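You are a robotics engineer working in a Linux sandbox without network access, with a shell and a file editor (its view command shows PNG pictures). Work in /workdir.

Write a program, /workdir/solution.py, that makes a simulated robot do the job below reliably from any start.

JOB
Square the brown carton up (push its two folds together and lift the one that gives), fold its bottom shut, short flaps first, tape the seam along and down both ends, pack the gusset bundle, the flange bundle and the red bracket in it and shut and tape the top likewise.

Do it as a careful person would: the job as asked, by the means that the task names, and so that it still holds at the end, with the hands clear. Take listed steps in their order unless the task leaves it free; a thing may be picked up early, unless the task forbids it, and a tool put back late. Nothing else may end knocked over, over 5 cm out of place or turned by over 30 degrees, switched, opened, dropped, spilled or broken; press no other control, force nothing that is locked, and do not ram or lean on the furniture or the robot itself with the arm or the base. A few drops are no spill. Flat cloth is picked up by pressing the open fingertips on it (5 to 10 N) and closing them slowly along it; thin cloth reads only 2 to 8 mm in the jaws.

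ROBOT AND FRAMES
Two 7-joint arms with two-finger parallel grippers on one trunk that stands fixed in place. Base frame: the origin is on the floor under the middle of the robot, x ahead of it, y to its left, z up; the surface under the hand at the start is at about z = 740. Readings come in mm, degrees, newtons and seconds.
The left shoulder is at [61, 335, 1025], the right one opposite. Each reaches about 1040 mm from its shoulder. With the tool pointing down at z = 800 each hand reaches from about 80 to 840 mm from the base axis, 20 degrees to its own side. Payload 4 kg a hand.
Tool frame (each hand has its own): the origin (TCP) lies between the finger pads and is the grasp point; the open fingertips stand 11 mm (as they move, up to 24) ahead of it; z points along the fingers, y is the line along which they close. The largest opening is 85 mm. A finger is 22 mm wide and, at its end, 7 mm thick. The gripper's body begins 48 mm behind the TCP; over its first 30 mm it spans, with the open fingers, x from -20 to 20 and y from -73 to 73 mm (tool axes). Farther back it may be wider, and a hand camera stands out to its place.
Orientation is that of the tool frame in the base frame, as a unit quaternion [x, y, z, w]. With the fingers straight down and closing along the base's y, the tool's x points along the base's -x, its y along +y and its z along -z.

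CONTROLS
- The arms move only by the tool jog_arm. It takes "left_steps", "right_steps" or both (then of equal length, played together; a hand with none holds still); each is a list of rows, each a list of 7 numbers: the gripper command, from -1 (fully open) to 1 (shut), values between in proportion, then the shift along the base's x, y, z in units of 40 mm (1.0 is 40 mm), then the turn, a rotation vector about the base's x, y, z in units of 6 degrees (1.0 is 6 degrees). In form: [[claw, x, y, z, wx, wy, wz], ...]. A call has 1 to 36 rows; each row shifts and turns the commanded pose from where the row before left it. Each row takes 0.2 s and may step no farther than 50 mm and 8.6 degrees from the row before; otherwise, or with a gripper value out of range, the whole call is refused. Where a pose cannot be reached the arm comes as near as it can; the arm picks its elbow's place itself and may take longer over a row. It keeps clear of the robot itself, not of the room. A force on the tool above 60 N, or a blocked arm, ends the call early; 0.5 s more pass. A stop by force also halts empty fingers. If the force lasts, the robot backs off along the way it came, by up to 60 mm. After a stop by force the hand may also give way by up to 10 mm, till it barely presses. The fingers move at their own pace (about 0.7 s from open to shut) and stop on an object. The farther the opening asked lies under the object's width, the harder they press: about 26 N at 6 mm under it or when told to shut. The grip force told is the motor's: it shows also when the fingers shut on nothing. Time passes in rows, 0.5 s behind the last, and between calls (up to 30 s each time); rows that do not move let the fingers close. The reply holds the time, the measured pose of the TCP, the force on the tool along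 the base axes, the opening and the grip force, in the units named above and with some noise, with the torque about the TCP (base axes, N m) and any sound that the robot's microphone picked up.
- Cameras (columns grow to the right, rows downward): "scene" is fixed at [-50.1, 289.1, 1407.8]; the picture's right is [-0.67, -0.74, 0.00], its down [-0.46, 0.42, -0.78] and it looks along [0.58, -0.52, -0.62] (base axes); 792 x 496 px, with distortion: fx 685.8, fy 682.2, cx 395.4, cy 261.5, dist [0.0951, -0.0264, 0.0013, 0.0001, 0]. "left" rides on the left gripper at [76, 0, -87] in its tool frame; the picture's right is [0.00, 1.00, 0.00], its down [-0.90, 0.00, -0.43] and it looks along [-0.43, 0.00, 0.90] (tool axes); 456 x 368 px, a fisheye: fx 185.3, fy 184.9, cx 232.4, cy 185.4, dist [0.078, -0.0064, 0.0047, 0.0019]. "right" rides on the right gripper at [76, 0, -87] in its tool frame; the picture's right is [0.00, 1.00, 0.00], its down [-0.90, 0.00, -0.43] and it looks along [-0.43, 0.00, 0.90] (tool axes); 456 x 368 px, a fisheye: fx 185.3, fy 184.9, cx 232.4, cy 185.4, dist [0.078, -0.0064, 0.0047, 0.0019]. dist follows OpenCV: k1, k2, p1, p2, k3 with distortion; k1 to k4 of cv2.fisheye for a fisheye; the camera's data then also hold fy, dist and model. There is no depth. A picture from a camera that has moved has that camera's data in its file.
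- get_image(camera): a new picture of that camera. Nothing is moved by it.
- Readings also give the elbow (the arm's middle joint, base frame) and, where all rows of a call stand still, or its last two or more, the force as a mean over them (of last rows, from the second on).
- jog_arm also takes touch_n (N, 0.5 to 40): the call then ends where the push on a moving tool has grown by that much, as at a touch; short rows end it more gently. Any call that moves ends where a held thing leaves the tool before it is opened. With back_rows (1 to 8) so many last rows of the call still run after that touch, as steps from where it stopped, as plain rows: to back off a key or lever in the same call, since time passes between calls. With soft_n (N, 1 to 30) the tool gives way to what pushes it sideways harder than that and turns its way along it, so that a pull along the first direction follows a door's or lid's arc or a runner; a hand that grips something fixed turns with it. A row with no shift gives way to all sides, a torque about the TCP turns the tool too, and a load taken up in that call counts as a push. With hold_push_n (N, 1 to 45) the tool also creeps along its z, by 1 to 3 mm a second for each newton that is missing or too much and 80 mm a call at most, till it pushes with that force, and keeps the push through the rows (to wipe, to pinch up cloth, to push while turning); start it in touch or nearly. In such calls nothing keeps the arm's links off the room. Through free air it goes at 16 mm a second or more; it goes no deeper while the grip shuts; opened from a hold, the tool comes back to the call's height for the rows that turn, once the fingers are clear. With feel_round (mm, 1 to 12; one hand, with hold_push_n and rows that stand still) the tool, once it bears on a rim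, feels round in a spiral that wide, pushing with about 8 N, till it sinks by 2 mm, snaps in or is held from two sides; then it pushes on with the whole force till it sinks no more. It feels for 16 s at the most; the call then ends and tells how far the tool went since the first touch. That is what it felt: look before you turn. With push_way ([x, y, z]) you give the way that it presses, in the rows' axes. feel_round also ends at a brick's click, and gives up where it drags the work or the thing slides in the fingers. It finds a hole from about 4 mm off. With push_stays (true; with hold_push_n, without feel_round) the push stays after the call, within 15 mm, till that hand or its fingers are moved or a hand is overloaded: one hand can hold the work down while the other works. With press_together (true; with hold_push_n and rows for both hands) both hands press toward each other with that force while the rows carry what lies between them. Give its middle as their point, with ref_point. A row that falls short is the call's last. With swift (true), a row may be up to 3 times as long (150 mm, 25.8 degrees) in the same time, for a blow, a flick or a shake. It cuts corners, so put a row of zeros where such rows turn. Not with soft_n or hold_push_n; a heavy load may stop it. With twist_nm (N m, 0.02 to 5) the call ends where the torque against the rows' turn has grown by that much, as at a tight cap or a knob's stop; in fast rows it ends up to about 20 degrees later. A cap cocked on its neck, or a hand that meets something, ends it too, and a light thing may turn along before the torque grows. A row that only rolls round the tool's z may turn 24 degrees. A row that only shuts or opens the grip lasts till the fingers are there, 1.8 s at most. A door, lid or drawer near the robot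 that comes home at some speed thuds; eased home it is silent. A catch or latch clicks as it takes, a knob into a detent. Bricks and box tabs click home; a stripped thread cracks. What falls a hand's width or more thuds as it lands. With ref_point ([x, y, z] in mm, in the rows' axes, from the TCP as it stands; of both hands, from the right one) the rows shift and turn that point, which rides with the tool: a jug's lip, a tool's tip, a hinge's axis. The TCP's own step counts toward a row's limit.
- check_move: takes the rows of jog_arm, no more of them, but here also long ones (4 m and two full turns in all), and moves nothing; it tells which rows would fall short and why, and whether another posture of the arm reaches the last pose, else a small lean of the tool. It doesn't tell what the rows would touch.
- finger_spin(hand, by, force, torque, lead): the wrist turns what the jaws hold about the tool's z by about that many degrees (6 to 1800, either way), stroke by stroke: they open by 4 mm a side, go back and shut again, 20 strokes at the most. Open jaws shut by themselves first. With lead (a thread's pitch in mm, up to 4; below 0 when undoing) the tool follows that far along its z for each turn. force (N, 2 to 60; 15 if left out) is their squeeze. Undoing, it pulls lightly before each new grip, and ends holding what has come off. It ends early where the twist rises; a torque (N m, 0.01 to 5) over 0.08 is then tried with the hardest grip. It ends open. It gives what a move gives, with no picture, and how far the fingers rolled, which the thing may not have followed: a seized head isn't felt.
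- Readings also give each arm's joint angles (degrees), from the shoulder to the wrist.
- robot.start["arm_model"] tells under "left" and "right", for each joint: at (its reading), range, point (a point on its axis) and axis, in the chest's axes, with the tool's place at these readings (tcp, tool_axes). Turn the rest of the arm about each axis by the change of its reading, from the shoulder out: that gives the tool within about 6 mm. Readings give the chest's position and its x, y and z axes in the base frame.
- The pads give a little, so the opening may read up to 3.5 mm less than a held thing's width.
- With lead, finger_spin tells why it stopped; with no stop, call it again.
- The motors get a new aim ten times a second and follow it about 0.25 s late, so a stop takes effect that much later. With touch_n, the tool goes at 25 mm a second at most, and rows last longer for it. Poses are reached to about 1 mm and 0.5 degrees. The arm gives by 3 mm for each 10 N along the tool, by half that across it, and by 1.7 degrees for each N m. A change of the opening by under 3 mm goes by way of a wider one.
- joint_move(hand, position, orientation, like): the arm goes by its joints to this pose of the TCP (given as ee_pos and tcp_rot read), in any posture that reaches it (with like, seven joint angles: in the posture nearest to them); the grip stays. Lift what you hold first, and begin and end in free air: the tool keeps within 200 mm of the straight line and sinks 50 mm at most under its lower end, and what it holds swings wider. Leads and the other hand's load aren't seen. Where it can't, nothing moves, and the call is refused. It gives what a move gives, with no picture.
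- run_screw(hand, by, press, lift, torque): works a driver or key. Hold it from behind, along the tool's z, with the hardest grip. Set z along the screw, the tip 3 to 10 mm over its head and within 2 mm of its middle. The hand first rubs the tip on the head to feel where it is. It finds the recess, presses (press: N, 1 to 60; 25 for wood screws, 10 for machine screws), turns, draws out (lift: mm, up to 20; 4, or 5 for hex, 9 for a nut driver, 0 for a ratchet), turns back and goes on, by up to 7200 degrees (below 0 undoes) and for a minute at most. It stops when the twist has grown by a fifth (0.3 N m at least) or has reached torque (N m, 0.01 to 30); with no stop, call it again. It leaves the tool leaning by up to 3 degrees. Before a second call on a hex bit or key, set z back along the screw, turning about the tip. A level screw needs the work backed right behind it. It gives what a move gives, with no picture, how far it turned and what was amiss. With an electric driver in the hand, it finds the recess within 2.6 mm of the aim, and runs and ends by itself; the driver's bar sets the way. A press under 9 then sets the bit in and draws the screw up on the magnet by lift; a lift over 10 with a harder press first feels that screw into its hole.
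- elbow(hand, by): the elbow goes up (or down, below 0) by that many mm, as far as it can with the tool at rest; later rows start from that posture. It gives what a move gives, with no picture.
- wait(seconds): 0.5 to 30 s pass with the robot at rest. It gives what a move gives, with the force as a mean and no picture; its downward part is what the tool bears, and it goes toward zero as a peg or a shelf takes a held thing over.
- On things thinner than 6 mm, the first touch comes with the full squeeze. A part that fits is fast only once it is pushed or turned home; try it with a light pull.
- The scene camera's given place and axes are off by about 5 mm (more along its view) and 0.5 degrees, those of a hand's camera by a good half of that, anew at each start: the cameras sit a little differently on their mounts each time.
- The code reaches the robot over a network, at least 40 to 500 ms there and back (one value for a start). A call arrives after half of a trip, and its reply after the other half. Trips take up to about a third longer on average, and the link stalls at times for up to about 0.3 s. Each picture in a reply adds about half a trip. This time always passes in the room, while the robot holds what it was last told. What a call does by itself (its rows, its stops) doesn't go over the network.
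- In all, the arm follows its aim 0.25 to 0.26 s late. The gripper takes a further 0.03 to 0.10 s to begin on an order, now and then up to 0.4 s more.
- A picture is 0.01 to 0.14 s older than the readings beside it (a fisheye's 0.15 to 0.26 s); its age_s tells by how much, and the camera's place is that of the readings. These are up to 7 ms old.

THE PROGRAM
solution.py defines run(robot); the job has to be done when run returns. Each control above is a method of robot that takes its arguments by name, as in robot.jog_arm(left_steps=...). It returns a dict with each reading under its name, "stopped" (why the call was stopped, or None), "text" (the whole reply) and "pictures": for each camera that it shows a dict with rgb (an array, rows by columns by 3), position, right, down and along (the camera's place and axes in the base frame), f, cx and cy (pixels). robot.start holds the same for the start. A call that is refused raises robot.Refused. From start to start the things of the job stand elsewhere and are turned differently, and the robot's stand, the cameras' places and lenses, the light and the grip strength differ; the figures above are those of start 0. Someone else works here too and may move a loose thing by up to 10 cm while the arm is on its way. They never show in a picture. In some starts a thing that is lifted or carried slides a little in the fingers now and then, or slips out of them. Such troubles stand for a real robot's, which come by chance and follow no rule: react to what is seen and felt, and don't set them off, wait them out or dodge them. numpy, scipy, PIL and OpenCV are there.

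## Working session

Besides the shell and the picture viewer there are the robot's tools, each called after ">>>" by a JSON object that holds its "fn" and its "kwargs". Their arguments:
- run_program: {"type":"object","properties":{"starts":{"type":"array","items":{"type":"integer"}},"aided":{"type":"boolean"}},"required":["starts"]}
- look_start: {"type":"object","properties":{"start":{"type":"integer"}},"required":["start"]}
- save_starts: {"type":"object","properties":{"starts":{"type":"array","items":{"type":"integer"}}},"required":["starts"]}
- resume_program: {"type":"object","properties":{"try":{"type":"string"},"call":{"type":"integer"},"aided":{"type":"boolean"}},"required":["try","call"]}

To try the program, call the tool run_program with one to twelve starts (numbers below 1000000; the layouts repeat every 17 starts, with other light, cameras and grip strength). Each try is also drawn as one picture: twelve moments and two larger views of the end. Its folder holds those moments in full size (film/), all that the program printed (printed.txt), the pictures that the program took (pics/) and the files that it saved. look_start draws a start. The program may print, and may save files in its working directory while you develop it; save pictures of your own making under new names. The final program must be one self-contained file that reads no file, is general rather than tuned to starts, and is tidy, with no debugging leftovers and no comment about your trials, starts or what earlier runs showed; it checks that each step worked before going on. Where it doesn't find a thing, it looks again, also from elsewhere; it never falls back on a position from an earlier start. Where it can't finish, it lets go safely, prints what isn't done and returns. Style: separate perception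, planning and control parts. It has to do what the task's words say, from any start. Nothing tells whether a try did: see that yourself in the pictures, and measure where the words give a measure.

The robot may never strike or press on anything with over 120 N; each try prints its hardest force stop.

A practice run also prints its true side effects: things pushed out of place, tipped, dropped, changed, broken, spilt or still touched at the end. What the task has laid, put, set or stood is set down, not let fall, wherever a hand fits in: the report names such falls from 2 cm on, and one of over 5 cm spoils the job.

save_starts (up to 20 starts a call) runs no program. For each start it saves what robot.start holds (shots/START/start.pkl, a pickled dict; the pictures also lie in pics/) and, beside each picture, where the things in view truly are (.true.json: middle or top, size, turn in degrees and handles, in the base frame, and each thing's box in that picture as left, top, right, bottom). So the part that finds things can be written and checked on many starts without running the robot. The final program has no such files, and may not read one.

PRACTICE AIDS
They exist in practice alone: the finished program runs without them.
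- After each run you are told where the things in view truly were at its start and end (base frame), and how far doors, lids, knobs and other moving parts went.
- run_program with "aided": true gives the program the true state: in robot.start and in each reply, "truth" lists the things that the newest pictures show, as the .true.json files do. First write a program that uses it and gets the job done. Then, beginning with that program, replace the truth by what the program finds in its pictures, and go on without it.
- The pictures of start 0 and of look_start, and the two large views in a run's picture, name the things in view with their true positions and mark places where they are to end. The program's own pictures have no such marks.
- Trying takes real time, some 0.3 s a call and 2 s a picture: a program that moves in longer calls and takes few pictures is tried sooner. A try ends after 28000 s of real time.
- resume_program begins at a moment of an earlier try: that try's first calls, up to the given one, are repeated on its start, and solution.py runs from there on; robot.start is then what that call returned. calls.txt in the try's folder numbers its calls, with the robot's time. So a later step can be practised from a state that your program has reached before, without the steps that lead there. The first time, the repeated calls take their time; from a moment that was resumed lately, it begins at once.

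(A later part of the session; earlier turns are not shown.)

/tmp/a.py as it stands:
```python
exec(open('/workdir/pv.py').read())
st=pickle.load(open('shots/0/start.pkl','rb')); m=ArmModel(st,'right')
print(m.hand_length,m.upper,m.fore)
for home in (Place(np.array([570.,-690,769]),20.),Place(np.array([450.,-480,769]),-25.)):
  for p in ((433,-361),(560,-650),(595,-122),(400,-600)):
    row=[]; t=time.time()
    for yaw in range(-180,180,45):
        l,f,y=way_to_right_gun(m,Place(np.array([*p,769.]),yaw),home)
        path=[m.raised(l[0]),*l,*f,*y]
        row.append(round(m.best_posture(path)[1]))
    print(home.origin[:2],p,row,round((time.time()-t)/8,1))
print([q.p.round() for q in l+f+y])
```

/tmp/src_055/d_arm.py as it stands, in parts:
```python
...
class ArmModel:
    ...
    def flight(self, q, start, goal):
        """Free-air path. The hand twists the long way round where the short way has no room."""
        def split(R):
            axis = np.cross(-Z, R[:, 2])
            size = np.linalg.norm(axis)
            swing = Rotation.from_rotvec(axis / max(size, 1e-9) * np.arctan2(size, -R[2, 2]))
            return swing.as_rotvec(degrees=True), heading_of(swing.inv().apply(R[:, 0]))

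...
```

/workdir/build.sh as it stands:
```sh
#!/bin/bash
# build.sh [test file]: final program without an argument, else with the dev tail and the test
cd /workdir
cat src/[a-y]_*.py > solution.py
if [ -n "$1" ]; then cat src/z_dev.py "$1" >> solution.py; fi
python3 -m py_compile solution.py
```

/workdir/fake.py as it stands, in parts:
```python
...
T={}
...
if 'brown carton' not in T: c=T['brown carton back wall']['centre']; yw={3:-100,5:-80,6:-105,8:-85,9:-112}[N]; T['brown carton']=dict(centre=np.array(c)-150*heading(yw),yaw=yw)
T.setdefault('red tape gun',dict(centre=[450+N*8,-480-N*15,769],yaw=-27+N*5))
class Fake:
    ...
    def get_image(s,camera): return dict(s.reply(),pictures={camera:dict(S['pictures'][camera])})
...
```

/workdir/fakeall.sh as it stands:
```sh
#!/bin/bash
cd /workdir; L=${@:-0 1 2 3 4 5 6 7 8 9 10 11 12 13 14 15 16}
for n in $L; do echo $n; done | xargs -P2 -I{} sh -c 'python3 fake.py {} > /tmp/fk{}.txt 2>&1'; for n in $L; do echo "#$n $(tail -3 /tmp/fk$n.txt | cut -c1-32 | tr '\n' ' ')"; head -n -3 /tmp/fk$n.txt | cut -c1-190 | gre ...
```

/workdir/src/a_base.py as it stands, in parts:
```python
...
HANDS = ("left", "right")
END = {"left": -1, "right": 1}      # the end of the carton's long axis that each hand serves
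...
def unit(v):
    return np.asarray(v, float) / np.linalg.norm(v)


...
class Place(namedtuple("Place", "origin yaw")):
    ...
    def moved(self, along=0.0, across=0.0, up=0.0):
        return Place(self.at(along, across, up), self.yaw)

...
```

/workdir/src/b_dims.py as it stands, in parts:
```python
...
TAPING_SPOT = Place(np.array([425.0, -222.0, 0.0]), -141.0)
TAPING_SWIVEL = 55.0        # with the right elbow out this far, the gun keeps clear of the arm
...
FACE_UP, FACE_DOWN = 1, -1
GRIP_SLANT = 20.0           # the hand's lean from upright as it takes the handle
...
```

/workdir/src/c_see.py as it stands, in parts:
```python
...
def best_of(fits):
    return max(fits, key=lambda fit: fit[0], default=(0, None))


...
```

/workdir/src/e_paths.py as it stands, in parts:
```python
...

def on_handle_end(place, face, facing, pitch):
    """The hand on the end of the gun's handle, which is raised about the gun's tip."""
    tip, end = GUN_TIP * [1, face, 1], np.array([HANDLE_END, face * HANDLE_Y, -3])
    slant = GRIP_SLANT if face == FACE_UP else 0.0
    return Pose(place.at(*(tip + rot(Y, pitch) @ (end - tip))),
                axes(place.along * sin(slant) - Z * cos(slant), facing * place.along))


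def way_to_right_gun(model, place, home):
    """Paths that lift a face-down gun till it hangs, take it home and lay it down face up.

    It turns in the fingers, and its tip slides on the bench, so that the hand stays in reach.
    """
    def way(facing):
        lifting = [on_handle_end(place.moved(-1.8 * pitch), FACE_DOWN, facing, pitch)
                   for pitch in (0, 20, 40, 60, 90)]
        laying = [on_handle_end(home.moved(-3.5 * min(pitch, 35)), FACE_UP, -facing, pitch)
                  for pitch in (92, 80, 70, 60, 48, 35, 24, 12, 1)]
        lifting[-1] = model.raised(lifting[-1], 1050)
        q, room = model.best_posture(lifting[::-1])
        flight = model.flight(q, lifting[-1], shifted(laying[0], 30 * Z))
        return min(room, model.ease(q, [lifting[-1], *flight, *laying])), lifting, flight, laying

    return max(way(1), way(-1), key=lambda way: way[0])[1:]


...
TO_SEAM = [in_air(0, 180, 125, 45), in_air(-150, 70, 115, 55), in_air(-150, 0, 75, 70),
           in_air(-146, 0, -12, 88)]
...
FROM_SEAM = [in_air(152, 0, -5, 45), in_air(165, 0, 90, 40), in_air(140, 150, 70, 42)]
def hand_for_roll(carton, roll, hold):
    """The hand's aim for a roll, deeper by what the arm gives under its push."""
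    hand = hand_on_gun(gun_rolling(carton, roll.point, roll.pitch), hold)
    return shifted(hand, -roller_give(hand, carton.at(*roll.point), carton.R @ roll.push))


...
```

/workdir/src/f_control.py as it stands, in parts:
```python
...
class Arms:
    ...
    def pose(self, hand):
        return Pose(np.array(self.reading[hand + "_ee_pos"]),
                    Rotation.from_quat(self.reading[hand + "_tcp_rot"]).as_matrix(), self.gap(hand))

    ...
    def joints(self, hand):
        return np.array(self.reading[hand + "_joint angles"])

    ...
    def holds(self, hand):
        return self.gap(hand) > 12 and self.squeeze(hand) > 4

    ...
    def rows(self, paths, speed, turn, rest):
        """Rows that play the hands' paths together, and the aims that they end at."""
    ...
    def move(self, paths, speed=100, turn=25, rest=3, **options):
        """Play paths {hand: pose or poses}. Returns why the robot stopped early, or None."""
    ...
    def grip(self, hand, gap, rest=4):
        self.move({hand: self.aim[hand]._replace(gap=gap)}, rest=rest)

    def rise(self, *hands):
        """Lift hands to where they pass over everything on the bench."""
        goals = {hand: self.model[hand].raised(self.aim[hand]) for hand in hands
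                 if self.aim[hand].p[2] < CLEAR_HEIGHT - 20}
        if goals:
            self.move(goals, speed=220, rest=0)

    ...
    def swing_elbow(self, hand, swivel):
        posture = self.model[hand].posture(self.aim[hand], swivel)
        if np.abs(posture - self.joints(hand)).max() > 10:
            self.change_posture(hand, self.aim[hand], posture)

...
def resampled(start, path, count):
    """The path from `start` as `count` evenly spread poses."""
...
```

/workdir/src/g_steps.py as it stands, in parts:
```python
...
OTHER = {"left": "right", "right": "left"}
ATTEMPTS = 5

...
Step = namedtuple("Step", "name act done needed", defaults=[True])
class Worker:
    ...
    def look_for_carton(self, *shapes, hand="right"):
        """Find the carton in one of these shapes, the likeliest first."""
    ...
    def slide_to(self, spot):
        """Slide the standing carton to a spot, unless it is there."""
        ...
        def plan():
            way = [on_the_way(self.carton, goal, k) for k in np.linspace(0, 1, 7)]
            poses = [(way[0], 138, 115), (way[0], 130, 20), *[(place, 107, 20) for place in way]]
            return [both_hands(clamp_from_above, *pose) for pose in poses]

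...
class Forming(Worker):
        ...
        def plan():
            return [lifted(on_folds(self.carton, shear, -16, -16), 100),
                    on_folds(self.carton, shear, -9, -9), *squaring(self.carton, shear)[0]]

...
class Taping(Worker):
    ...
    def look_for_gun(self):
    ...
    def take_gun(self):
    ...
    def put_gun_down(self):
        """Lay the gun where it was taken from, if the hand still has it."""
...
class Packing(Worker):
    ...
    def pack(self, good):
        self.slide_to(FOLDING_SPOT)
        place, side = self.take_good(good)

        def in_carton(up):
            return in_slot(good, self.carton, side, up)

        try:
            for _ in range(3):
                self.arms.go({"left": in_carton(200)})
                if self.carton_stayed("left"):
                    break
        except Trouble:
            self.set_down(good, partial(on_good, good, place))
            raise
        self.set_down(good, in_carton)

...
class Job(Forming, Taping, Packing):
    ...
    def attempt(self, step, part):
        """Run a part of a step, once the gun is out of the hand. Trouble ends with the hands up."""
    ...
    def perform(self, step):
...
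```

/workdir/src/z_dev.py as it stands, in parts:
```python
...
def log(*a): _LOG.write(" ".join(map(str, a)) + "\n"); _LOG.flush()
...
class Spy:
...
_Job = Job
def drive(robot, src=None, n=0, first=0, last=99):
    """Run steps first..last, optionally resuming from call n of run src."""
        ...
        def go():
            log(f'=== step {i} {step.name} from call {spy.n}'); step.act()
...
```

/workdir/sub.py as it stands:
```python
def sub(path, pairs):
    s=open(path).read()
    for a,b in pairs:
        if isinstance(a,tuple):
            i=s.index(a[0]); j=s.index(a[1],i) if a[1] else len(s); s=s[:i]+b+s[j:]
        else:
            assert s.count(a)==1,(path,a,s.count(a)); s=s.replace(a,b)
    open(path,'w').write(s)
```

```bash
cd /workdir; cat > /tmp/e.py <<'E'
import sys; sys.path.insert(0,'/workdir')
from sub import sub
sub('src/e_paths.py',[
('def way(facing):','def way(facing, slide):'),
('home.moved(-3.5 * min(pitch, 35))','home.moved(-slide * min(pitch / 35, 1))'),
('''        laying = [on_handle_end(home.moved(-slide * min(pitch / 35, 1)), FACE_UP, -facing, pitch)
''','''        laying = [on_handle_end(home.moved(-slide * min(pitch / 35, 1)), FACE_UP, -facing, pitch)
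'''),
('''    return max(way(1), way(-1), key=lambda way: way[0])[1:]
''','''    return best_of(way(*choice) for choice in product((1, -1), (0, 60, 120)))[1:]
''')])
E
python3 /tmp/e.py; sed -i 's/for home in (/for home in (Place(np.array([500.,-580,769]),0.),/' /tmp/a.py; python3 /tmp/a.py
cat > t.py <<'E'
START = int(os.getcwd().split('start')[-1]) if 'start' in os.getcwd() else 0
def gun_truth(job, label):
    g = job.arms.robot.T.get('red tape gun'); log('   @@', label, g and {k: g[k] for k in ('centre', 'yaw', 'tilt', 'foot_top_z', 'handles') if k in g})
def drop_in_flight(job, goal, k, via=None):
    arms = job.arms
    path = via or arms.model['right'].flight(arms.joints('right'), arms.aim['right'], goal)
    path = resampled(arms.aim['right'], path, 18)
    path = [p._replace(gap=0 if i < k * 18 else 36) for i, p in enumerate(path + [path[-1]] * 4)][:int(k * 18) + 4]
    arms.move({'right': path}, speed=220, turn=30); arms.grip('right', 0)
def gun_drops(job, plan):
    arms = job.arms
    for phase, k in plan:
        def act():
            job.slide_to(TAPING_SPOT); job.take_gun()
            way = [hand_for_roll(job.carton, r, job.hold) for r in TO_SEAM]
            if phase == 'to': drop_in_flight(job, way[0], k)
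            else:
                home = arms.aim['right']
                arms.go({'right': hand_for_roll(job.carton, FROM_SEAM[-1], job.hold)}, turn=30); arms.swing_elbow('right', TAPING_SWIVEL)
                drop_in_flight(job, home, k)
            job.put_gun_down(); return True
        log(f'=== drop {phase} {k} from call {arms.robot.n}')
        job.attempt(Step('drop', 0, 0), act); arms.robot.T.pop('red tape gun', None)
        arms.rise(*HANDS); job.attempt(Step('look', 0, 0), lambda: (arms.robot.get_image(camera='left'), job.look_for_gun())); gun_truth(job, f'landed {phase} {k}')
        globals()['ATTEMPTS'] = 2
        if not job.perform(Step('put back', job.return_gun, job.gun_is_back)): gun_truth(job, 'stuck'); return
        job.look_for_carton(job.shape)
def inject(plan):
    """plan: {(tag, count of long calls with that tag): share of the call after which the load is let go}"""
    old = Spy.__getattr__; seen = {}
    def ga(s, name):
        call = old(s, name)
        if name != 'jog_arm': return call
        def f(**kw):
            fr = sys._getframe(1); names = []
            while fr: names.append(fr.f_code.co_name); fr = fr.f_back
            tag = next((n for n in names if n in ('pack', 'carry')), None); rows = kw.get('left_steps', [])
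            if tag == 'pack' and not (s.job.arms.holds('left') and 'set_down' not in names and 'take_good' not in names and len(rows) > 8): tag = None
            if tag == 'carry' and not (names[1] == 'carry' and len(rows) > 12 and 'touch_n' not in kw): tag = None
            if not tag: return call(**kw)
            seen[tag] = seen.get(tag, 0) + 1; k = plan.get((tag, seen[tag]))
            if k is None: return call(**kw)
            i = int(k * (len(rows) - 3)); log('   @@ inject', tag, seen[tag], i, 'of', len(rows))
            if tag == 'pack':
                call(left_steps=rows[:i] + [[-1] + r[1:] for r in rows[i:i + 3]]); r = call(left_steps=[[1] + [0] * 6] * 5)
            else:
                a = s.job.arms; d = unit(a.pose('right').p - a.pose('left').p) * 0.3
                r = call(**{h + '_steps': kw[h + '_steps'][:i] + [[kw[h + '_steps'][i][0], *map(float, END[h] * d), 0, 0, 0]] + kw[h + '_steps'][i:i + 3] for h in HANDS})
            return dict(r, stopped='the held thing left the tool')
        return f
    Spy.__getattr__ = ga
GUN = {70: [('to', .3), ('back', .5), ('to', .6), ('back', .1), ('to', .9)], 71: [('back', .3), ('to', .45), ('back', .7), ('to', .75), ('back', 0)],
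       72: [('to', .6), ('back', .4), ('to', .2), ('back', .2), ('to', 1)], 73: [('back', .1), ('to', .5), ('back', .6), ('to', .8), ('to', .35)],
       74: [('to', .8), ('back', .25), ('to', .4), ('back', .55), ('to', .65)], 75: [('back', .45), ('to', .7), ('back', .15), ('to', .55), ('to', .95)],
       76: [('to', .5), ('back', 0), ('to', .85), ('back', .35), ('to', .25)]}
LOADS = {69: {('pack', 1): .3, ('pack', 3): .6, ('pack', 5): .9}, 79: {('carry', 1): .4, ('pack', 2): .45, ('pack', 4): .15},
         80: {('carry', 2): .3, ('pack', 1): .75, ('pack', 3): .1}, 82: {('carry', 3): .6, ('pack', 3): .5}, 84: {('carry', 1): .85, ('carry', 5): .2, ('pack', 2): .7}}
def run(robot):
    if START in GUN:
        old = _Job.steps
        def steps(self): return old(self)[:4] + [Step('drops', lambda: gun_drops(self, GUN[START]), lambda: True)]
        _Job.steps = steps
    if START in LOADS: inject(LOADS[START])
    drive(robot)
E
./build.sh t.py; sed -n 1,200p fake.py | cut -c1-170 | head -90
```

```text
309.5001354825222 420.77647954934423 314.3346128171588
[ 500. -580.] (433, -361) [25, 26, 27, 19, 4, 12, 19, 22] 1.3
[ 500. -580.] (560, -650) [-31, 20, 21, 15, 13, 23, 21, -19] 1.1
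[ 500. -580.] (595, -122) [6, 2, 20, 21, 17, 15, 25, 22] 1.2
[ 500. -580.] (400, -600) [23, 27, 27, 20, 10, 23, 26, 22] 1.2
[ 570. -690.] (433, -361) [20, 20, 20, 19, 4, 16, 20, 20] 1.3
[ 570. -690.] (560, -650) [-31, 20, 20, 20, 13, 20, 20, -19] 1.3
[ 570. -690.] (595, -122) [6, 2, 20, 20, 17, 20, 20, 20] 1.3
[ 570. -690.] (400, -600) [20, 20, 20, 20, 20, 20, 20, 20] 0.9
[ 450. -480.] (433, -361) [-10, -10, -10, -10, -10, -10, -11, -11] 1.0
[ 450. -480.] (560, -650) [-31, -11, -11, -11, -10, -11, -10, -19] 1.0
[ 450. -480.] (595, -122) [-11, -10, -10, -11, -11, -10, -10, -10] 1.5
[ 450. -480.] (400, -600) [-10, -11, -10, -10, -10, -11, -11, -11] 1.7
[array([ 480., -704.,  766.]), array([ 487., -711.,  861.]), array([ 472., -697.,  941.]), array([ 440., -665.,  997.]), array([ 376., -601., 1050.]), array([ 440., -563., 1050.]), array([ 504., -525., 1051.]), array([ 504., -525., 1021.]), array([ 450., -500., 1022.]), array([ 406., -479., 1014.]), array([ 364., -459.,  997.]), array([ 318., -438.,  967.]), array([ 276., -418.,  923.]), array([ 282., -421.,  878.]), array([ 298., -428.,  824.]), array([ 322., -440.,  771.])]
"""Kinematic smoke test of the job's code paths: python3 fake.py START"""
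import sys,os,pickle,json,glob
os.makedirs('/tmp/fake'+sys.argv[1],exist_ok=True); os.chdir('/tmp/fake'+sys.argv[1]); open('log.txt','w')
exec(open('/workdir/solution.py').read())
N=int(sys.argv[1]); S=pickle.load(open(f'/workdir/shots/{N}/start.pkl','rb'))
T={}
for f in glob.glob(f'/workdir/shots/{N}/pics/*.true.json'):
    for t in (lambda d:d if isinstance(d,list) else d['things'])(json.load(open(f))): T[t['name']]=t
if 'brown carton' not in T: c=T['brown carton back wall']['centre']; yw={3:-100,5:-80,6:-105,8:-85,9:-112}[N]; T['brown carton']=dict(centre=np.array(c)-150*heading(yw),y
T.setdefault('red tape gun',dict(centre=[450+N*8,-480-N*15,769],yaw=-27+N*5))
class Fake:
    class Refused(Exception): pass
    def __init__(s):
        s.start=S; s.M={h:ArmModel(S,h) for h in HANDS}; s.q={h:np.array(S[h+'_joint angles']) for h in HANDS}; s.t=0; s.g={h:85 for h in HANDS}
        s.p={h:Pose(np.array(S[h+'_ee_pos']),Rotation.from_quat(S[h+'_tcp_rot']).as_matrix()) for h in HANDS}
    def reply(s,text=''):
        r=dict(t=s.t,stopped=None,text=text,heard='rip')
        for h in HANDS: r.update({h+'_ee_pos':s.p[h].p,h+'_tcp_rot':Rotation.from_matrix(s.p[h].R).as_quat(),h+'_force':[0,0,20.],h+'_opening':max(s.g[h],22),h+'_gripper_
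        return r
    def jog_arm(s,touch_n=None,push_way=None,hold_push_n=None,**kw):
        msg=set()
        for k,rows in kw.items():
            h=k[:-6]; m=s.M[h]; assert 1<=len(rows)<=36
            for r in rows:
                assert abs(r[0])<=1 and np.linalg.norm(r[1:4])*40<=50 and np.linalg.norm(r[4:])*6<=8.6,r
                s.p[h]=Pose(s.p[h].p+np.array(r[1:4])*40,Rotation.from_rotvec(np.array(r[4:])*6,True).as_matrix()@s.p[h].R); s.q[h],_=m.follow(s.q[h],s.p[h])
                s.g[h]=(1-r[0])*42.5; room=np.minimum(s.q[h]-m.low,m.high-s.q[h])
                if room.min()<2: msg.add(f'{h} J{room.argmin()+1} limit')
                if m.stretch(s.p[h])>728: msg.add(f'{h} stretched')
        s.t+=.2*len(rows)+.5; return s.reply(' '.join(msg))
    def joint_move(s,hand,position,orientation,like):
        s.p[hand]=Pose(np.array(position),Rotation.from_quat(orientation).as_matrix()); s.q[hand]=np.array(like); s.t+=10; return s.reply('jm')
    def wait(s,seconds): s.t+=seconds; return s.reply()
    def get_image(s,camera): return dict(s.reply(),pictures={camera:dict(S['pictures'][camera])})
FIRST=[1]
def find_carton(views,guess,shapes,*a):
    if FIRST: FIRST.pop(); b=T['brown carton']; return Place(np.array([*b['centre'][:2],740.]),b['yaw']),FLAT
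    return at_height(guess,shapes[0].stance),shapes[0]
def find_gun(view): g=T['red tape gun']; return Place(np.array(g['centre'],float),g['yaw'])
def find_hold(view): return gun_hold(44,-55,1)
def find_good(good,*a): g=T[good.name]; return Place(np.array([*g['centre'][:2],745.]),g['yaw'])
AR=[0]
def area_packed(*a): AR[0]+=3000; return AR[0]
def tape_contrasts(*a): return np.ones(17)
def mount_error(*a): return np.zeros(3)
class View:
    def __init__(s,p,h,e): s.hand=h
Job.clamp=lambda s,a,b:(s.arms.descend(a),s.arms.play(b,speed=30))
Roller.press=lambda s,*rolls:[s.glide(r) for r in rolls]
t0=time.time(); drive(Fake()); _print('cpu',round(time.time()-t0))
os.system("grep -E '!!|PRINT' log.txt | grep -v jm$ | sed -E 's/ F\\[[^]]*\\] g[0-9/]*//g' | cut -c1-200; tail -2 log.txt | cut -c1-60; grep -c joint_move log.txt")
```

```bash
cd /workdir; cat > /tmp/e.py <<'E'
import sys; sys.path.insert(0,'/workdir')
from sub import sub
sub('src/e_paths.py',[
('def on_handle_end(place, face, facing, pitch):','def on_handle_end(place, face, facing, pitch, slant=0.0):'),
('''    slant = GRIP_SLANT if face == FACE_UP else 0.0
''',''),
('def way(facing, slide):','def way(facing, slant):'),
('home.moved(-slide * min(pitch / 35, 1)), FACE_UP, -facing, pitch)','home.moved(-slant * min(pitch, 35) / 6), FACE_UP, -facing, pitch, slant)'),
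('(0, 60, 120)','(0, 10, 20)')])
E
python3 /tmp/e.py; python3 /tmp/a.py | head -13; ./build.sh t.py; ./fakeall.sh 1 11 14
```

```text
309.5001354825222 420.77647954934423 314.3346128171588
[ 500. -580.] (433, -361) [25, 26, 26, 19, 4, 12, 19, 22] 1.4
[ 500. -580.] (560, -650) [-31, 20, 21, 14, 13, 23, 21, -19] 1.2
[ 500. -580.] (595, -122) [6, 2, 20, 20, 17, 13, 25, 22] 1.1
[ 500. -580.] (400, -600) [23, 26, 27, 20, 4, 23, 26, 22] 1.0
[ 570. -690.] (433, -361) [19, 19, 19, 19, 4, 16, 19, 19] 1.4
[ 570. -690.] (560, -650) [-31, 19, 19, 19, 19, 19, 19, -19] 1.0
[ 570. -690.] (595, -122) [6, 2, 19, 19, 17, 19, 19, 19] 1.0
[ 570. -690.] (400, -600) [19, 19, 19, 19, 19, 19, 19, 19] 1.3
[ 450. -480.] (433, -361) [15, 15, 15, 15, 4, 5, 14, 14] 1.1
[ 450. -480.] (560, -650) [-31, 14, 14, 14, 13, 15, 15, -19] 1.0
[ 450. -480.] (595, -122) [6, 2, 14, 14, 14, 12, 15, 15] 1.3
[ 450. -480.] (400, -600) [15, 15, 15, 15, 4, 15, 15, 15] 1.4
#1 15 The carton is packed, shut and t cpu 14 
[364] 893s | l [509 -107 1075] F[0. 0. 20.] g85/0 q[28 42 -3
#11 15 The carton is packed, shut and t cpu 15 
[364] 890s | l [509 -107 1075] F[0. 0. 20.] g85/0 q[27 43 -3
#14 18 The carton is packed, shut and t cpu 15 
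[367] 917s | l [509 -107 1075] F[0. 0. 20.] g85/0 q[27 43 -3
```

>>> {"fn": "run_program", "kwargs": {"starts": [69,70,71,72,73,74,75,76,79,80,82,84], "aided": true}}

```text
start 69: the program ran to its end; ended at 1195 s after 420 calls; force stops 0; side effects: pc flanges was dropped, not set down; picture: runs/061_start69/film.png
truly, at the start (base frame, mm): gusset bundle middle [311.0, 7.0, 754.0], turned -89.0 degrees; brown carton inside top [324.0, -200.0, 818.0], turned -97.0 degrees; flange bundle middle [406.0, 8.0, 757.0], turned -89.0 degrees; red bracket middle [501.0, 9.0, 763.0], turned -89.0 degrees; brown carton back top flap middle [434.0, -363.0, 751.0], turned to 0.0 degrees (shut 90.0, open 0.0); brown carton right top flap middle [426.0, -398.0, 744.0], turned to -0.0 degrees (shut 90.0, open 0.0); red tape gun middle [452.0, -542.0, 769.0], turned -12.0 degrees; green goods tray middle [406.0, 8.0, 745.0], turned -89.0 degrees; brown carton back wall middle [348.0, -354.0, 751.0], turned to 178.0 degrees (shut 90.0, open 0.0); brown carton right wall middle [344.0, -389.0, 744.0], turned to 2.0 degrees (shut 90.0, open 0.0); brown carton left wall middle [369.0, -170.0, 748.0], turned to 2.0 degrees (shut 90.0, open 0.0); brown carton right bottom flap middle [262.0, -379.0, 744.0], turned to -0.0 degrees (shut 90.0, open 0.0); brown carton left bottom flap middle [288.0, -160.0, 748.0], turned to 0.0 degrees (shut 90.0, open 0.0); brown carton back bottom flap middle [263.0, -344.0, 751.0], turned to 0.0 degrees (shut 90.0, open 0.0); brown carton front top flap middle [451.0, -214.0, 742.0], turned to 0.0 degrees (shut 90.0, open 0.0); brown carton left top flap middle [451.0, -179.0, 748.0], turned to 0.0 degrees (shut 90.0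, open 0.0)
truly, at the end (base frame, mm): brown carton middle [475.0, -280.0, 790.0], turned -141.0 degrees; brown carton left top flap middle [483.0, -174.0, 834.0], turned to 90.0 degrees (shut 90.0, open 0.0); brown carton right top flap middle [369.0, -267.0, 834.0], turned to 90.0 degrees (shut 90.0, open 0.0); brown carton back top flap middle [401.0, -191.0, 838.0], turned to 90.3 degrees (shut 90.0, open 0.0); brown carton front top flap middle [451.0, -250.0, 838.0], turned to 90.3 degrees (shut 90.0, open 0.0); brown carton left wall middle [512.0, -149.0, 790.0], turned to 89.8 degrees (shut 90.0, open 0.0); brown carton right wall middle [339.0, -291.0, 790.0], turned to 89.8 degrees (shut 90.0, open 0.0); brown carton back wall middle [377.0, -161.0, 790.0], turned to 90.2 degrees (shut 90.0, open 0.0); carton leaflet middle [718.0, -213.0, 873.0], turned -89.0 degrees; green goods tray middle [406.0, 8.0, 745.0], turned -89.0 degrees; red tape gun middle [436.0, -542.0, 769.0], turned -12.0 degrees
truly, parts that move: brown carton back top flap turns from 90 (shut) to 0 (open) degrees: 0 at the start, -0.5 to 90.3 on the way, 90.3 at the end; brown carton right top flap turns from 90 (shut) to 0 (open) degrees: -0 at the start, -0 to 144 on the way, 90 at the end; brown carton back wall turns from 90 (shut) to 0 (open) degrees: 178 at the start, 45 to 178 on the way, 90.2 at the end; brown carton right wall turns from 90 (shut) to 0 (open) degrees: 2 at the start, 2 to 135 on the way, 89.8 at the end; brown carton left wall turns from 90 (shut) to 0 (open) degrees: 2 at the start, 2 to 135 on the way, 89.8 at the end; brown carton right bottom flap turns from 90 (shut) to 0 (open) degrees: -0 at the start, -0 to 158.3 on the way, 89.7 at the end;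 brown carton left bottom flap turns from 90 (shut) to 0 (open) degrees: 0 at the start, 0 to 157.9 on the way, 89.7 at the end; brown carton back bottom flap turns from 90 (shut) to 0 (open) degrees: 0 at the start, 0 to 90.7 on the way, 90 at the end
Trying to square the carton up: there was no room for the fingers beside a fold.
Not yet done: square the carton up.
The gusset bundle has slipped out of the hand.
Not yet done: pack the gusset bundle.
The flange bundle has slipped out of the hand.
The carton is packed, shut and taped.

start 70: the program ran to its end; ended at 576 s after 215 calls; force stops 0; side effects: none; picture: runs/061_start70/film.png
truly, at the start (base frame, mm): brown carton middle [411.0, -141.0, 742.0], turned -89.0 degrees; gusset bundle middle [633.0, 238.0, 754.0], turned 133.0 degrees; brown carton inside top [368.0, -142.0, 818.0], turned -89.0 degrees; flange bundle middle [563.0, 174.0, 757.0], turned 133.0 degrees; red bracket middle [493.0, 109.0, 763.0], turned 133.0 degrees; brown carton back top flap middle [500.0, -289.0, 751.0], turned to 0.0 degrees (shut 90.0, open 0.0); brown carton back wall middle [414.0, -291.0, 751.0], turned to 178.0 degrees (shut 90.0, open 0.0); red tape gun middle [526.0, -538.0, 769.0], turned -27.0 degrees; brown carton front top flap middle [497.0, -139.0, 742.0], turned to 0.0 degrees (shut 90.0, open 0.0); brown carton back bottom flap middle [328.0, -293.0, 751.0], turned to 0.0 degrees (shut 90.0, open 0.0); green goods tray middle [563.0, 174.0, 745.0], turned 133.0 degrees; brown carton left top flap middle [492.0, -104.0, 748.0], turned to 0.0 degrees (shut 90.0, open 0.0); brown carton left wall middle [410.0, -106.0, 748.0], turned to 2.0 degrees (shut 90.0, open 0.0);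 brown carton front bottom flap middle [324.0, -143.0, 742.0], turned to 0.0 degrees (shut 90.0, open 0.0); brown carton left bottom flap middle [327.0, -108.0, 748.0], turned to 0.0 degrees (shut 90.0, open 0.0); carton leaflet middle [857.0, -141.0, 873.0], turned -90.0 degrees
truly, at the end (base frame, mm): brown carton middle [346.0, -74.0, 864.0], turned -179.0 degrees; gusset bundle middle [633.0, 238.0, 754.0], turned 133.0 degrees; brown carton inside top [347.0, -151.0, 906.0], turned -179.0 degrees; flange bundle middle [563.0, 174.0, 757.0], turned 133.0 degrees; red bracket middle [493.0, 109.0, 763.0], turned 133.0 degrees; brown carton front bottom flap middle [346.0, -104.0, 935.0], turned to 52.9 degrees (shut 90.0, open 0.0); brown carton left bottom flap middle [417.0, -148.0, 905.0], turned to 95.6 degrees (shut 90.0, open 0.0); brown carton left wall middle [455.0, -150.0, 864.0], turned to 87.4 degrees (shut 90.0, open 0.0); brown carton back bottom flap middle [341.0, -197.0, 935.0], turned to 53.0 degrees (shut 90.0, open 0.0); brown carton right bottom flap middle [270.0, -153.0, 903.0], turned to 97.3 degrees (shut 90.0, open 0.0); brown carton front top flap middle [346.0, -75.0, 778.0], turned to 1.3 degrees (shut 90.0, open 0.0); green goods tray middle [563.0, 174.0, 745.0], turned 133.0 degrees; brown carton left top flap middle [455.0, -150.0, 782.0], turned to 0.0 degrees (shut 90.0, open 0.0); brown carton back wall middle [341.0, -227.0, 864.0], turned to 92.6 degrees (shut 90.0, open 0.0); brown carton right wall middle [232.0, -152.0, 864.0], turned to 87.4 degrees (shut 90.0, open 0.0); brown carton back top flap middle [341.0, -228.0, 778.0], turned to -1.5 degrees (shut 90.0, open 0.0)
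truly, parts that move: brown carton back top flap turns from 90 (shut) to 0 (open) degrees: 0 at the start, -1.5 to 3.9 on the way, -1.5 at the end; brown carton back wall turns from 90 (shut) to 0 (open) degrees: 178 at the start, 45 to 178 on the way, 92.6 at the end; brown carton front top flap turns from 90 (shut) to 0 (open) degrees: 0 at the start, -0.1 to 1.3 on the way, 1.3 at the end; brown carton back bottom flap turns from 90 (shut) to 0 (open) degrees: 0 at the start, 0 to 90.5 on the way, 53 at the end; brown carton left top flap turns from 90 (shut) to 0 (open) degrees: 0 at the start, 0 to 0 on the way, 0 at the end; brown carton left wall turns from 90 (shut) to 0 (open) degrees: 2 at the start, 2 to 135 on the way, 87.4 at the end; brown carton front bottom flap turns from 90 (shut) to 0 (open) degrees: 0 at the start, 0 to 90.5 on the way, 52.9 at the end; brown carton left bottom flap turns from 90 (shut) to 0 (open) degrees: 0 at the start, 0 to 158.2 on the way, 95.6 at the end
Trying to put back: the left hand cannot get to where it is needed.
Trying to put back: the right hand cannot get to where it is needed.
Not yet done: put back.
Trying to put back: the right hand cannot get to where it is needed.
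Trying to put back: the right hand cannot get to where it is needed.
Not yet done: put back.
The carton is packed, shut and taped.

start 71: the program ran to its end; ended at 399 s after 164 calls; force stops 0; side effects: pc gun is still touched; picture: runs/061_start71/film.png
truly, at the start (base frame, mm): gusset bundle middle [585.0, 104.0, 754.0], turned 91.0 degrees; brown carton inside top [369.0, -118.0, 818.0], turned -112.0 degrees; flange bundle middle [490.0, 102.0, 757.0], turned 91.0 degrees; red bracket middle [395.0, 100.0, 763.0], turned 91.0 degrees; green goods tray middle [490.0, 102.0, 745.0], turned 91.0 degrees; brown carton back top flap middle [433.0, -305.0, 751.0], turned to 0.0 degrees (shut 90.0, open 0.0); brown carton right top flap middle [416.0, -336.0, 744.0], turned to -0.0 degrees (shut 90.0, open 0.0); carton leaflet middle [699.0, -200.0, 873.0], turned -88.0 degrees; brown carton back wall middle [353.0, -273.0, 751.0], turned to 178.0 degrees (shut 90.0, open 0.0); brown carton left bottom flap middle [345.0, -71.0, 748.0], turned to 0.0 degrees (shut 90.0, open 0.0); brown carton left wall middle [421.0, -101.0, 748.0], turned to 2.0 degrees (shut 90.0, open 0.0); brown carton front top flap middle [488.0, -166.0, 742.0], turned to 0.0 degrees (shut 90.0, open 0.0); brown carton right wall middle [339.0, -306.0, 744.0], turned to 2.0 degrees (shut 90.0, open 0.0); brown carton left top flap middle [498.0, -132.0, 748.0], turned to 0.0 degrees (shut 90.0, open 0.0); brown carton front bottom flap middle [328.0, -102.0, 742.0], turned to 0.0 degrees (shut 90.0, open 0.0); brown carton back bottom flap middle [272.0, -241.0, 751.0], turned to 0.0 degrees (shut 90.0, open 0.0)
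truly, at the end (base frame, mm): brown carton middle [377.0, -162.0, 864.0], turned -142.0 degrees; gusset bundle middle [585.0, 104.0, 754.0], turned 91.0 degrees; brown carton inside top [424.0, -223.0, 906.0], turned -142.0 degrees; flange bundle middle [490.0, 102.0, 757.0], turned 91.0 degrees; red bracket middle [395.0, 100.0, 763.0], turned 91.0 degrees; brown carton back bottom flap middle [454.0, -258.0, 935.0], turned to 53.3 degrees (shut 90.0, open 0.0); brown carton front bottom flap middle [395.0, -186.0, 935.0], turned to 53.3 degrees (shut 90.0, open 0.0); brown carton right bottom flap middle [366.0, -267.0, 904.0], turned to 95.7 degrees (shut 90.0, open 0.0); brown carton left bottom flap middle [483.0, -177.0, 904.0], turned to 96.2 degrees (shut 90.0, open 0.0); brown carton back wall middle [473.0, -282.0, 864.0], turned to 89.3 degrees (shut 90.0, open 0.0); brown carton right wall middle [337.0, -291.0, 864.0], turned to 90.7 degrees (shut 90.0, open 0.0); brown carton left wall middle [513.0, -153.0, 864.0], turned to 90.7 degrees (shut 90.0, open 0.0); brown carton back top flap middle [473.0, -282.0, 778.0], turned to 0.1 degrees (shut 90.0, open 0.0); brown carton right top flap middle [337.0, -291.0, 782.0], turned to -0.0 degrees (shut 90.0, open 0.0); brown carton left top flap middle [513.0, -153.0, 782.0], turned to -0.0 degrees (shut 90.0, open 0.0); brown carton front top flap middle [377.0, -163.0, 778.0], turned to 1.2 degrees (shut 90.0, open 0.0)
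truly, parts that move: brown carton back top flap turns from 90 (shut) to 0 (open) degrees: 0 at the start, 0 to 2.1 on the way, 0.1 at the end; brown carton right top flap turns from 90 (shut) to 0 (open) degrees: -0 at the start, -0 to -0 on the way, -0 at the end; brown carton back wall turns from 90 (shut) to 0 (open) degrees: 178 at the start, 45 to 178 on the way, 89.3 at the end; brown carton left bottom flap turns from 90 (shut) to 0 (open) degrees: 0 at the start, 0 to 158.1 on the way, 96.2 at the end; brown carton left wall turns from 90 (shut) to 0 (open) degrees: 2 at the start, 2 to 135 on the way, 90.7 at the end; brown carton front top flap turns from 90 (shut) to 0 (open) degrees: 0 at the start, -0.2 to 1.4 on the way, 1.2 at the end; brown carton right wall turns from 90 (shut) to 0 (open) degrees: 2 at the start, 2 to 135 on the way, 90.7 at the end; brown carton left top flap turns from 90 (shut) to 0 (open) degrees: 0 at the start, 0 to 0 on the way, -0 at the end
Trying to look: the tape gun is not to be seen.
Trying to put back: the tape gun is not to be seen.
Trying to put back: the tape gun is not to be seen.
Not yet done: put back.
Trying to put back: the tape gun is not to be seen.
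Trying to put back: the tape gun is not to be seen.
Not yet done: put back.
The carton is packed, shut and taped.

start 72: the program ran to its end; ended at 513 s after 185 calls; force stops 1, the hardest at 63 N; side effects: none; picture: runs/061_start72/film.png
truly, at the start (base frame, mm): brown carton middle [424.0, -170.0, 742.0], turned -66.0 degrees; gusset bundle middle [382.0, 123.0, 754.0], turned -60.0 degrees; brown carton inside top [386.0, -187.0, 818.0], turned -66.0 degrees; flange bundle middle [464.0, 171.0, 757.0], turned -60.0 degrees; red bracket middle [547.0, 218.0, 763.0], turned -60.0 degrees; brown carton back wall middle [485.0, -307.0, 751.0], turned to 178.0 degrees (shut 90.0, open 0.0); brown carton back top flap middle [564.0, -272.0, 751.0], turned to 0.0 degrees (shut 90.0, open 0.0); brown carton right wall middle [499.0, -339.0, 744.0], turned to 2.0 degrees (shut 90.0, open 0.0); brown carton right top flap middle [574.0, -306.0, 744.0], turned to -0.0 degrees (shut 90.0, open 0.0); brown carton back bottom flap middle [406.0, -342.0, 751.0], turned to 0.0 degrees (shut 90.0, open 0.0); brown carton front top flap middle [503.0, -135.0, 742.0], turned to 0.0 degrees (shut 90.0, open 0.0); brown carton left wall middle [410.0, -138.0, 748.0], turned to 2.0 degrees (shut 90.0, open 0.0); brown carton left top flap middle [486.0, -105.0, 748.0], turned to 0.0 degrees (shut 90.0, open 0.0); brown carton right bottom flap middle [423.0, -372.0, 744.0], turned to -0.0 degrees (shut 90.0, open 0.0); brown carton front bottom flap middle [345.0, -205.0, 742.0], turned to 0.0 degrees (shut 90.0, open 0.0); brown carton left bottom flap middle [335.0, -171.0, 748.0], turned to 0.0 degrees (shut 90.0, open 0.0)
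truly, at the end (base frame, mm): brown carton middle [408.0, -133.0, 864.0], turned -135.0 degrees; gusset bundle middle [382.0, 123.0, 754.0], turned -60.0 degrees; brown carton inside top [462.0, -187.0, 906.0], turned -135.0 degrees; flange bundle middle [464.0, 171.0, 757.0], turned -60.0 degrees; red bracket middle [547.0, 218.0, 763.0], turned -60.0 degrees; brown carton back bottom flap middle [490.0, -225.0, 935.0], turned to 53.1 degrees (shut 90.0, open 0.0); brown carton back wall middle [511.0, -246.0, 864.0], turned to 92.6 degrees (shut 90.0, open 0.0); brown carton left bottom flap middle [511.0, -136.0, 904.0], turned to 95.8 degrees (shut 90.0, open 0.0); brown carton right bottom flap middle [408.0, -243.0, 903.0], turned to 97.4 degrees (shut 90.0, open 0.0); brown carton front bottom flap middle [429.0, -154.0, 935.0], turned to 53.3 degrees (shut 90.0, open 0.0); carton leaflet middle [800.0, -234.0, 873.0], turned -96.0 degrees; brown carton left wall middle [539.0, -111.0, 864.0], turned to 87.4 degrees (shut 90.0, open 0.0); brown carton back top flap middle [511.0, -246.0, 778.0], turned to 0.4 degrees (shut 90.0, open 0.0); brown carton right wall middle [380.0, -268.0, 864.0], turned to 87.4 degrees (shut 90.0, open 0.0); green goods tray middle [464.0, 171.0, 745.0], turned -60.0 degrees; brown carton left top flap middle [539.0, -111.0, 782.0], turned to 0.0 degrees (shut 90.0, open 0.0)
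truly, parts that move: brown carton back wall turns from 90 (shut) to 0 (open) degrees: 178 at the start, 45 to 178 on the way, 92.6 at the end; brown carton back top flap turns from 90 (shut) to 0 (open) degrees: 0 at the start, -0.3 to 1.3 on the way, 0.4 at the end; brown carton right wall turns from 90 (shut) to 0 (open) degrees: 2 at the start, 2 to 135 on the way, 87.4 at the end; brown carton right top flap turns from 90 (shut) to 0 (open) degrees: -0 at the start, -0 to 0.1 on the way, 0.1 at the end; brown carton back bottom flap turns from 90 (shut) to 0 (open) degrees: 0 at the start, 0 to 90.5 on the way, 53.1 at the end; brown carton front top flap turns from 90 (shut) to 0 (open) degrees: 0 at the start, -0.6 to 1.7 on the way, 0.8 at the end; brown carton left wall turns from 90 (shut) to 0 (open) degrees: 2 at the start, 2 to 135 on the way, 87.4 at the end; brown carton left top flap turns from 90 (shut) to 0 (open) degrees: 0 at the start, 0 to 0 on the way, 0 at the end
Trying to put back: a hand met something on its way (stopped in row 7 (right hand): the force on the tool passed its limit at 63 N (the readings are from after the stop); the commanded pose is now the measured one).
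Not yet done: put back.
Trying to put back: the tape gun is not to be seen.
Not yet done: put back.
The carton is packed, shut and taped.

start 73: the program ran to its end; ended at 542 s after 180 calls; force stops 0; side effects: none; picture: runs/061_start73/film.png
truly, at the start (base frame, mm): brown carton middle [491.0, -170.0, 742.0], turned -108.0 degrees; gusset bundle middle [555.0, 228.0, 754.0], turned 137.0 degrees; brown carton inside top [451.0, -157.0, 818.0], turned -108.0 degrees; flange bundle middle [491.0, 158.0, 757.0], turned 137.0 degrees; red bracket middle [427.0, 88.0, 763.0], turned 137.0 degrees; green goods tray middle [491.0, 158.0, 745.0], turned 137.0 degrees; brown carton back wall middle [443.0, -312.0, 751.0], turned to 178.0 degrees (shut 90.0, open 0.0); brown carton back top flap middle [525.0, -340.0, 751.0], turned to 0.0 degrees (shut 90.0, open 0.0); brown carton left wall middle [502.0, -137.0, 748.0], turned to 2.0 degrees (shut 90.0, open 0.0); brown carton front top flap middle [573.0, -197.0, 742.0], turned to 0.0 degrees (shut 90.0, open 0.0); brown carton right wall middle [432.0, -346.0, 744.0], turned to 2.0 degrees (shut 90.0, open 0.0); brown carton back bottom flap middle [361.0, -285.0, 751.0], turned to 0.0 degrees (shut 90.0, open 0.0); brown carton left top flap middle [580.0, -163.0, 748.0], turned to 0.0 degrees (shut 90.0, open 0.0); brown carton front bottom flap middle [409.0, -143.0, 742.0], turned to 0.0 degrees (shut 90.0, open 0.0); brown carton left bottom flap middle [424.0, -111.0, 748.0], turned to 0.0 degrees (shut 90.0, open 0.0); brown carton right bottom flap middle [354.0, -319.0, 744.0], turned to -0.0 degrees (shut 90.0, open 0.0)
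truly, at the end (base frame, mm): brown carton middle [343.0, -95.0, 864.0], turned -141.0 degrees; gusset bundle middle [555.0, 228.0, 754.0], turned 137.0 degrees; brown carton inside top [392.0, -154.0, 906.0], turned -141.0 degrees; flange bundle middle [491.0, 158.0, 757.0], turned 137.0 degrees; red bracket middle [427.0, 88.0, 763.0], turned 137.0 degrees; brown carton back bottom flap middle [416.0, -194.0, 935.0], turned to 53.3 degrees (shut 90.0, open 0.0); brown carton right bottom flap middle [333.0, -204.0, 904.0], turned to 96.8 degrees (shut 90.0, open 0.0); brown carton front bottom flap middle [363.0, -119.0, 935.0], turned to 53.2 degrees (shut 90.0, open 0.0); brown carton back wall middle [435.0, -218.0, 864.0], turned to 92.6 degrees (shut 90.0, open 0.0); brown carton left bottom flap middle [446.0, -109.0, 905.0], turned to 95.1 degrees (shut 90.0, open 0.0); brown carton right wall middle [303.0, -227.0, 864.0], turned to 87.4 degrees (shut 90.0, open 0.0); brown carton left wall middle [476.0, -86.0, 864.0], turned to 87.4 degrees (shut 90.0, open 0.0); brown carton back top flap middle [435.0, -218.0, 778.0], turned to -0.7 degrees (shut 90.0, open 0.0); brown carton right top flap middle [303.0, -226.0, 782.0], turned to 1.3 degrees (shut 90.0, open 0.0); brown carton left top flap middle [476.0, -86.0, 782.0], turned to -0.0 degrees (shut 90.0, open 0.0); brown carton front top flap middle [344.0, -96.0, 778.0], turned to 1.6 degrees (shut 90.0, open 0.0)
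truly, parts that move: brown carton back wall turns from 90 (shut) to 0 (open) degrees: 178 at the start, 45 to 178 on the way, 92.6 at the end; brown carton back top flap turns from 90 (shut) to 0 (open) degrees: 0 at the start, -0.7 to 1.8 on the way, -0.7 at the end; brown carton left wall turns from 90 (shut) to 0 (open) degrees: 2 at the start, 2 to 135 on the way, 87.4 at the end; brown carton front top flap turns from 90 (shut) to 0 (open) degrees: 0 at the start, -0.4 to 1.7 on the way, 1.6 at the end; brown carton right wall turns from 90 (shut) to 0 (open) degrees: 2 at the start, 2 to 135 on the way, 87.4 at the end; brown carton back bottom flap turns from 90 (shut) to 0 (open) degrees: 0 at the start, 0 to 90.5 on the way, 53.3 at the end; brown carton left top flap turns from 90 (shut) to 0 (open) degrees: 0 at the start, 0 to 0 on the way, -0 at the end; brown carton front bottom flap turns from 90 (shut) to 0 (open) degrees: 0 at the start, 0 to 90.5 on the way, 53.2 at the end
Trying to put back: the tape gun is not to be seen.
Not yet done: put back.
Trying to put back: the tape gun is not to be seen.
Trying to put back: the tape gun is not to be seen.
Not yet done: put back.
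The carton is packed, shut and taped.

start 74: the program ran to its end; ended at 557 s after 213 calls; force stops 0; side effects: none; picture: runs/061_start74/film.png
truly, at the start (base frame, mm): brown carton middle [416.0, -200.0, 742.0], turned -99.0 degrees; gusset bundle middle [538.0, 181.0, 754.0], turned 146.0 degrees; brown carton inside top [374.0, -194.0, 818.0], turned -99.0 degrees; flange bundle middle [485.0, 101.0, 757.0], turned 146.0 degrees; red bracket middle [433.0, 22.0, 763.0], turned 146.0 degrees; brown carton back top flap middle [479.0, -361.0, 751.0], turned to 0.0 degrees (shut 90.0, open 0.0); green goods tray middle [485.0, 101.0, 745.0], turned 146.0 degrees; brown carton right top flap middle [470.0, -395.0, 744.0], turned to -0.0 degrees (shut 90.0, open 0.0); brown carton back wall middle [394.0, -348.0, 751.0], turned to 178.0 degrees (shut 90.0, open 0.0); brown carton right wall middle [388.0, -383.0, 744.0], turned to 2.0 degrees (shut 90.0, open 0.0); brown carton front top flap middle [501.0, -213.0, 742.0], turned to 0.0 degrees (shut 90.0, open 0.0); red tape gun middle [477.0, -572.0, 769.0], turned -23.0 degrees; brown carton left top flap middle [503.0, -178.0, 748.0], turned to 0.0 degrees (shut 90.0, open 0.0); brown carton back bottom flap middle [308.0, -335.0, 751.0], turned to 0.0 degrees (shut 90.0, open 0.0); brown carton right bottom flap middle [307.0, -371.0, 744.0], turned to -0.0 degrees (shut 90.0, open 0.0); brown carton left wall middle [421.0, -165.0, 748.0], turned to 2.0 degrees (shut 90.0, open 0.0)
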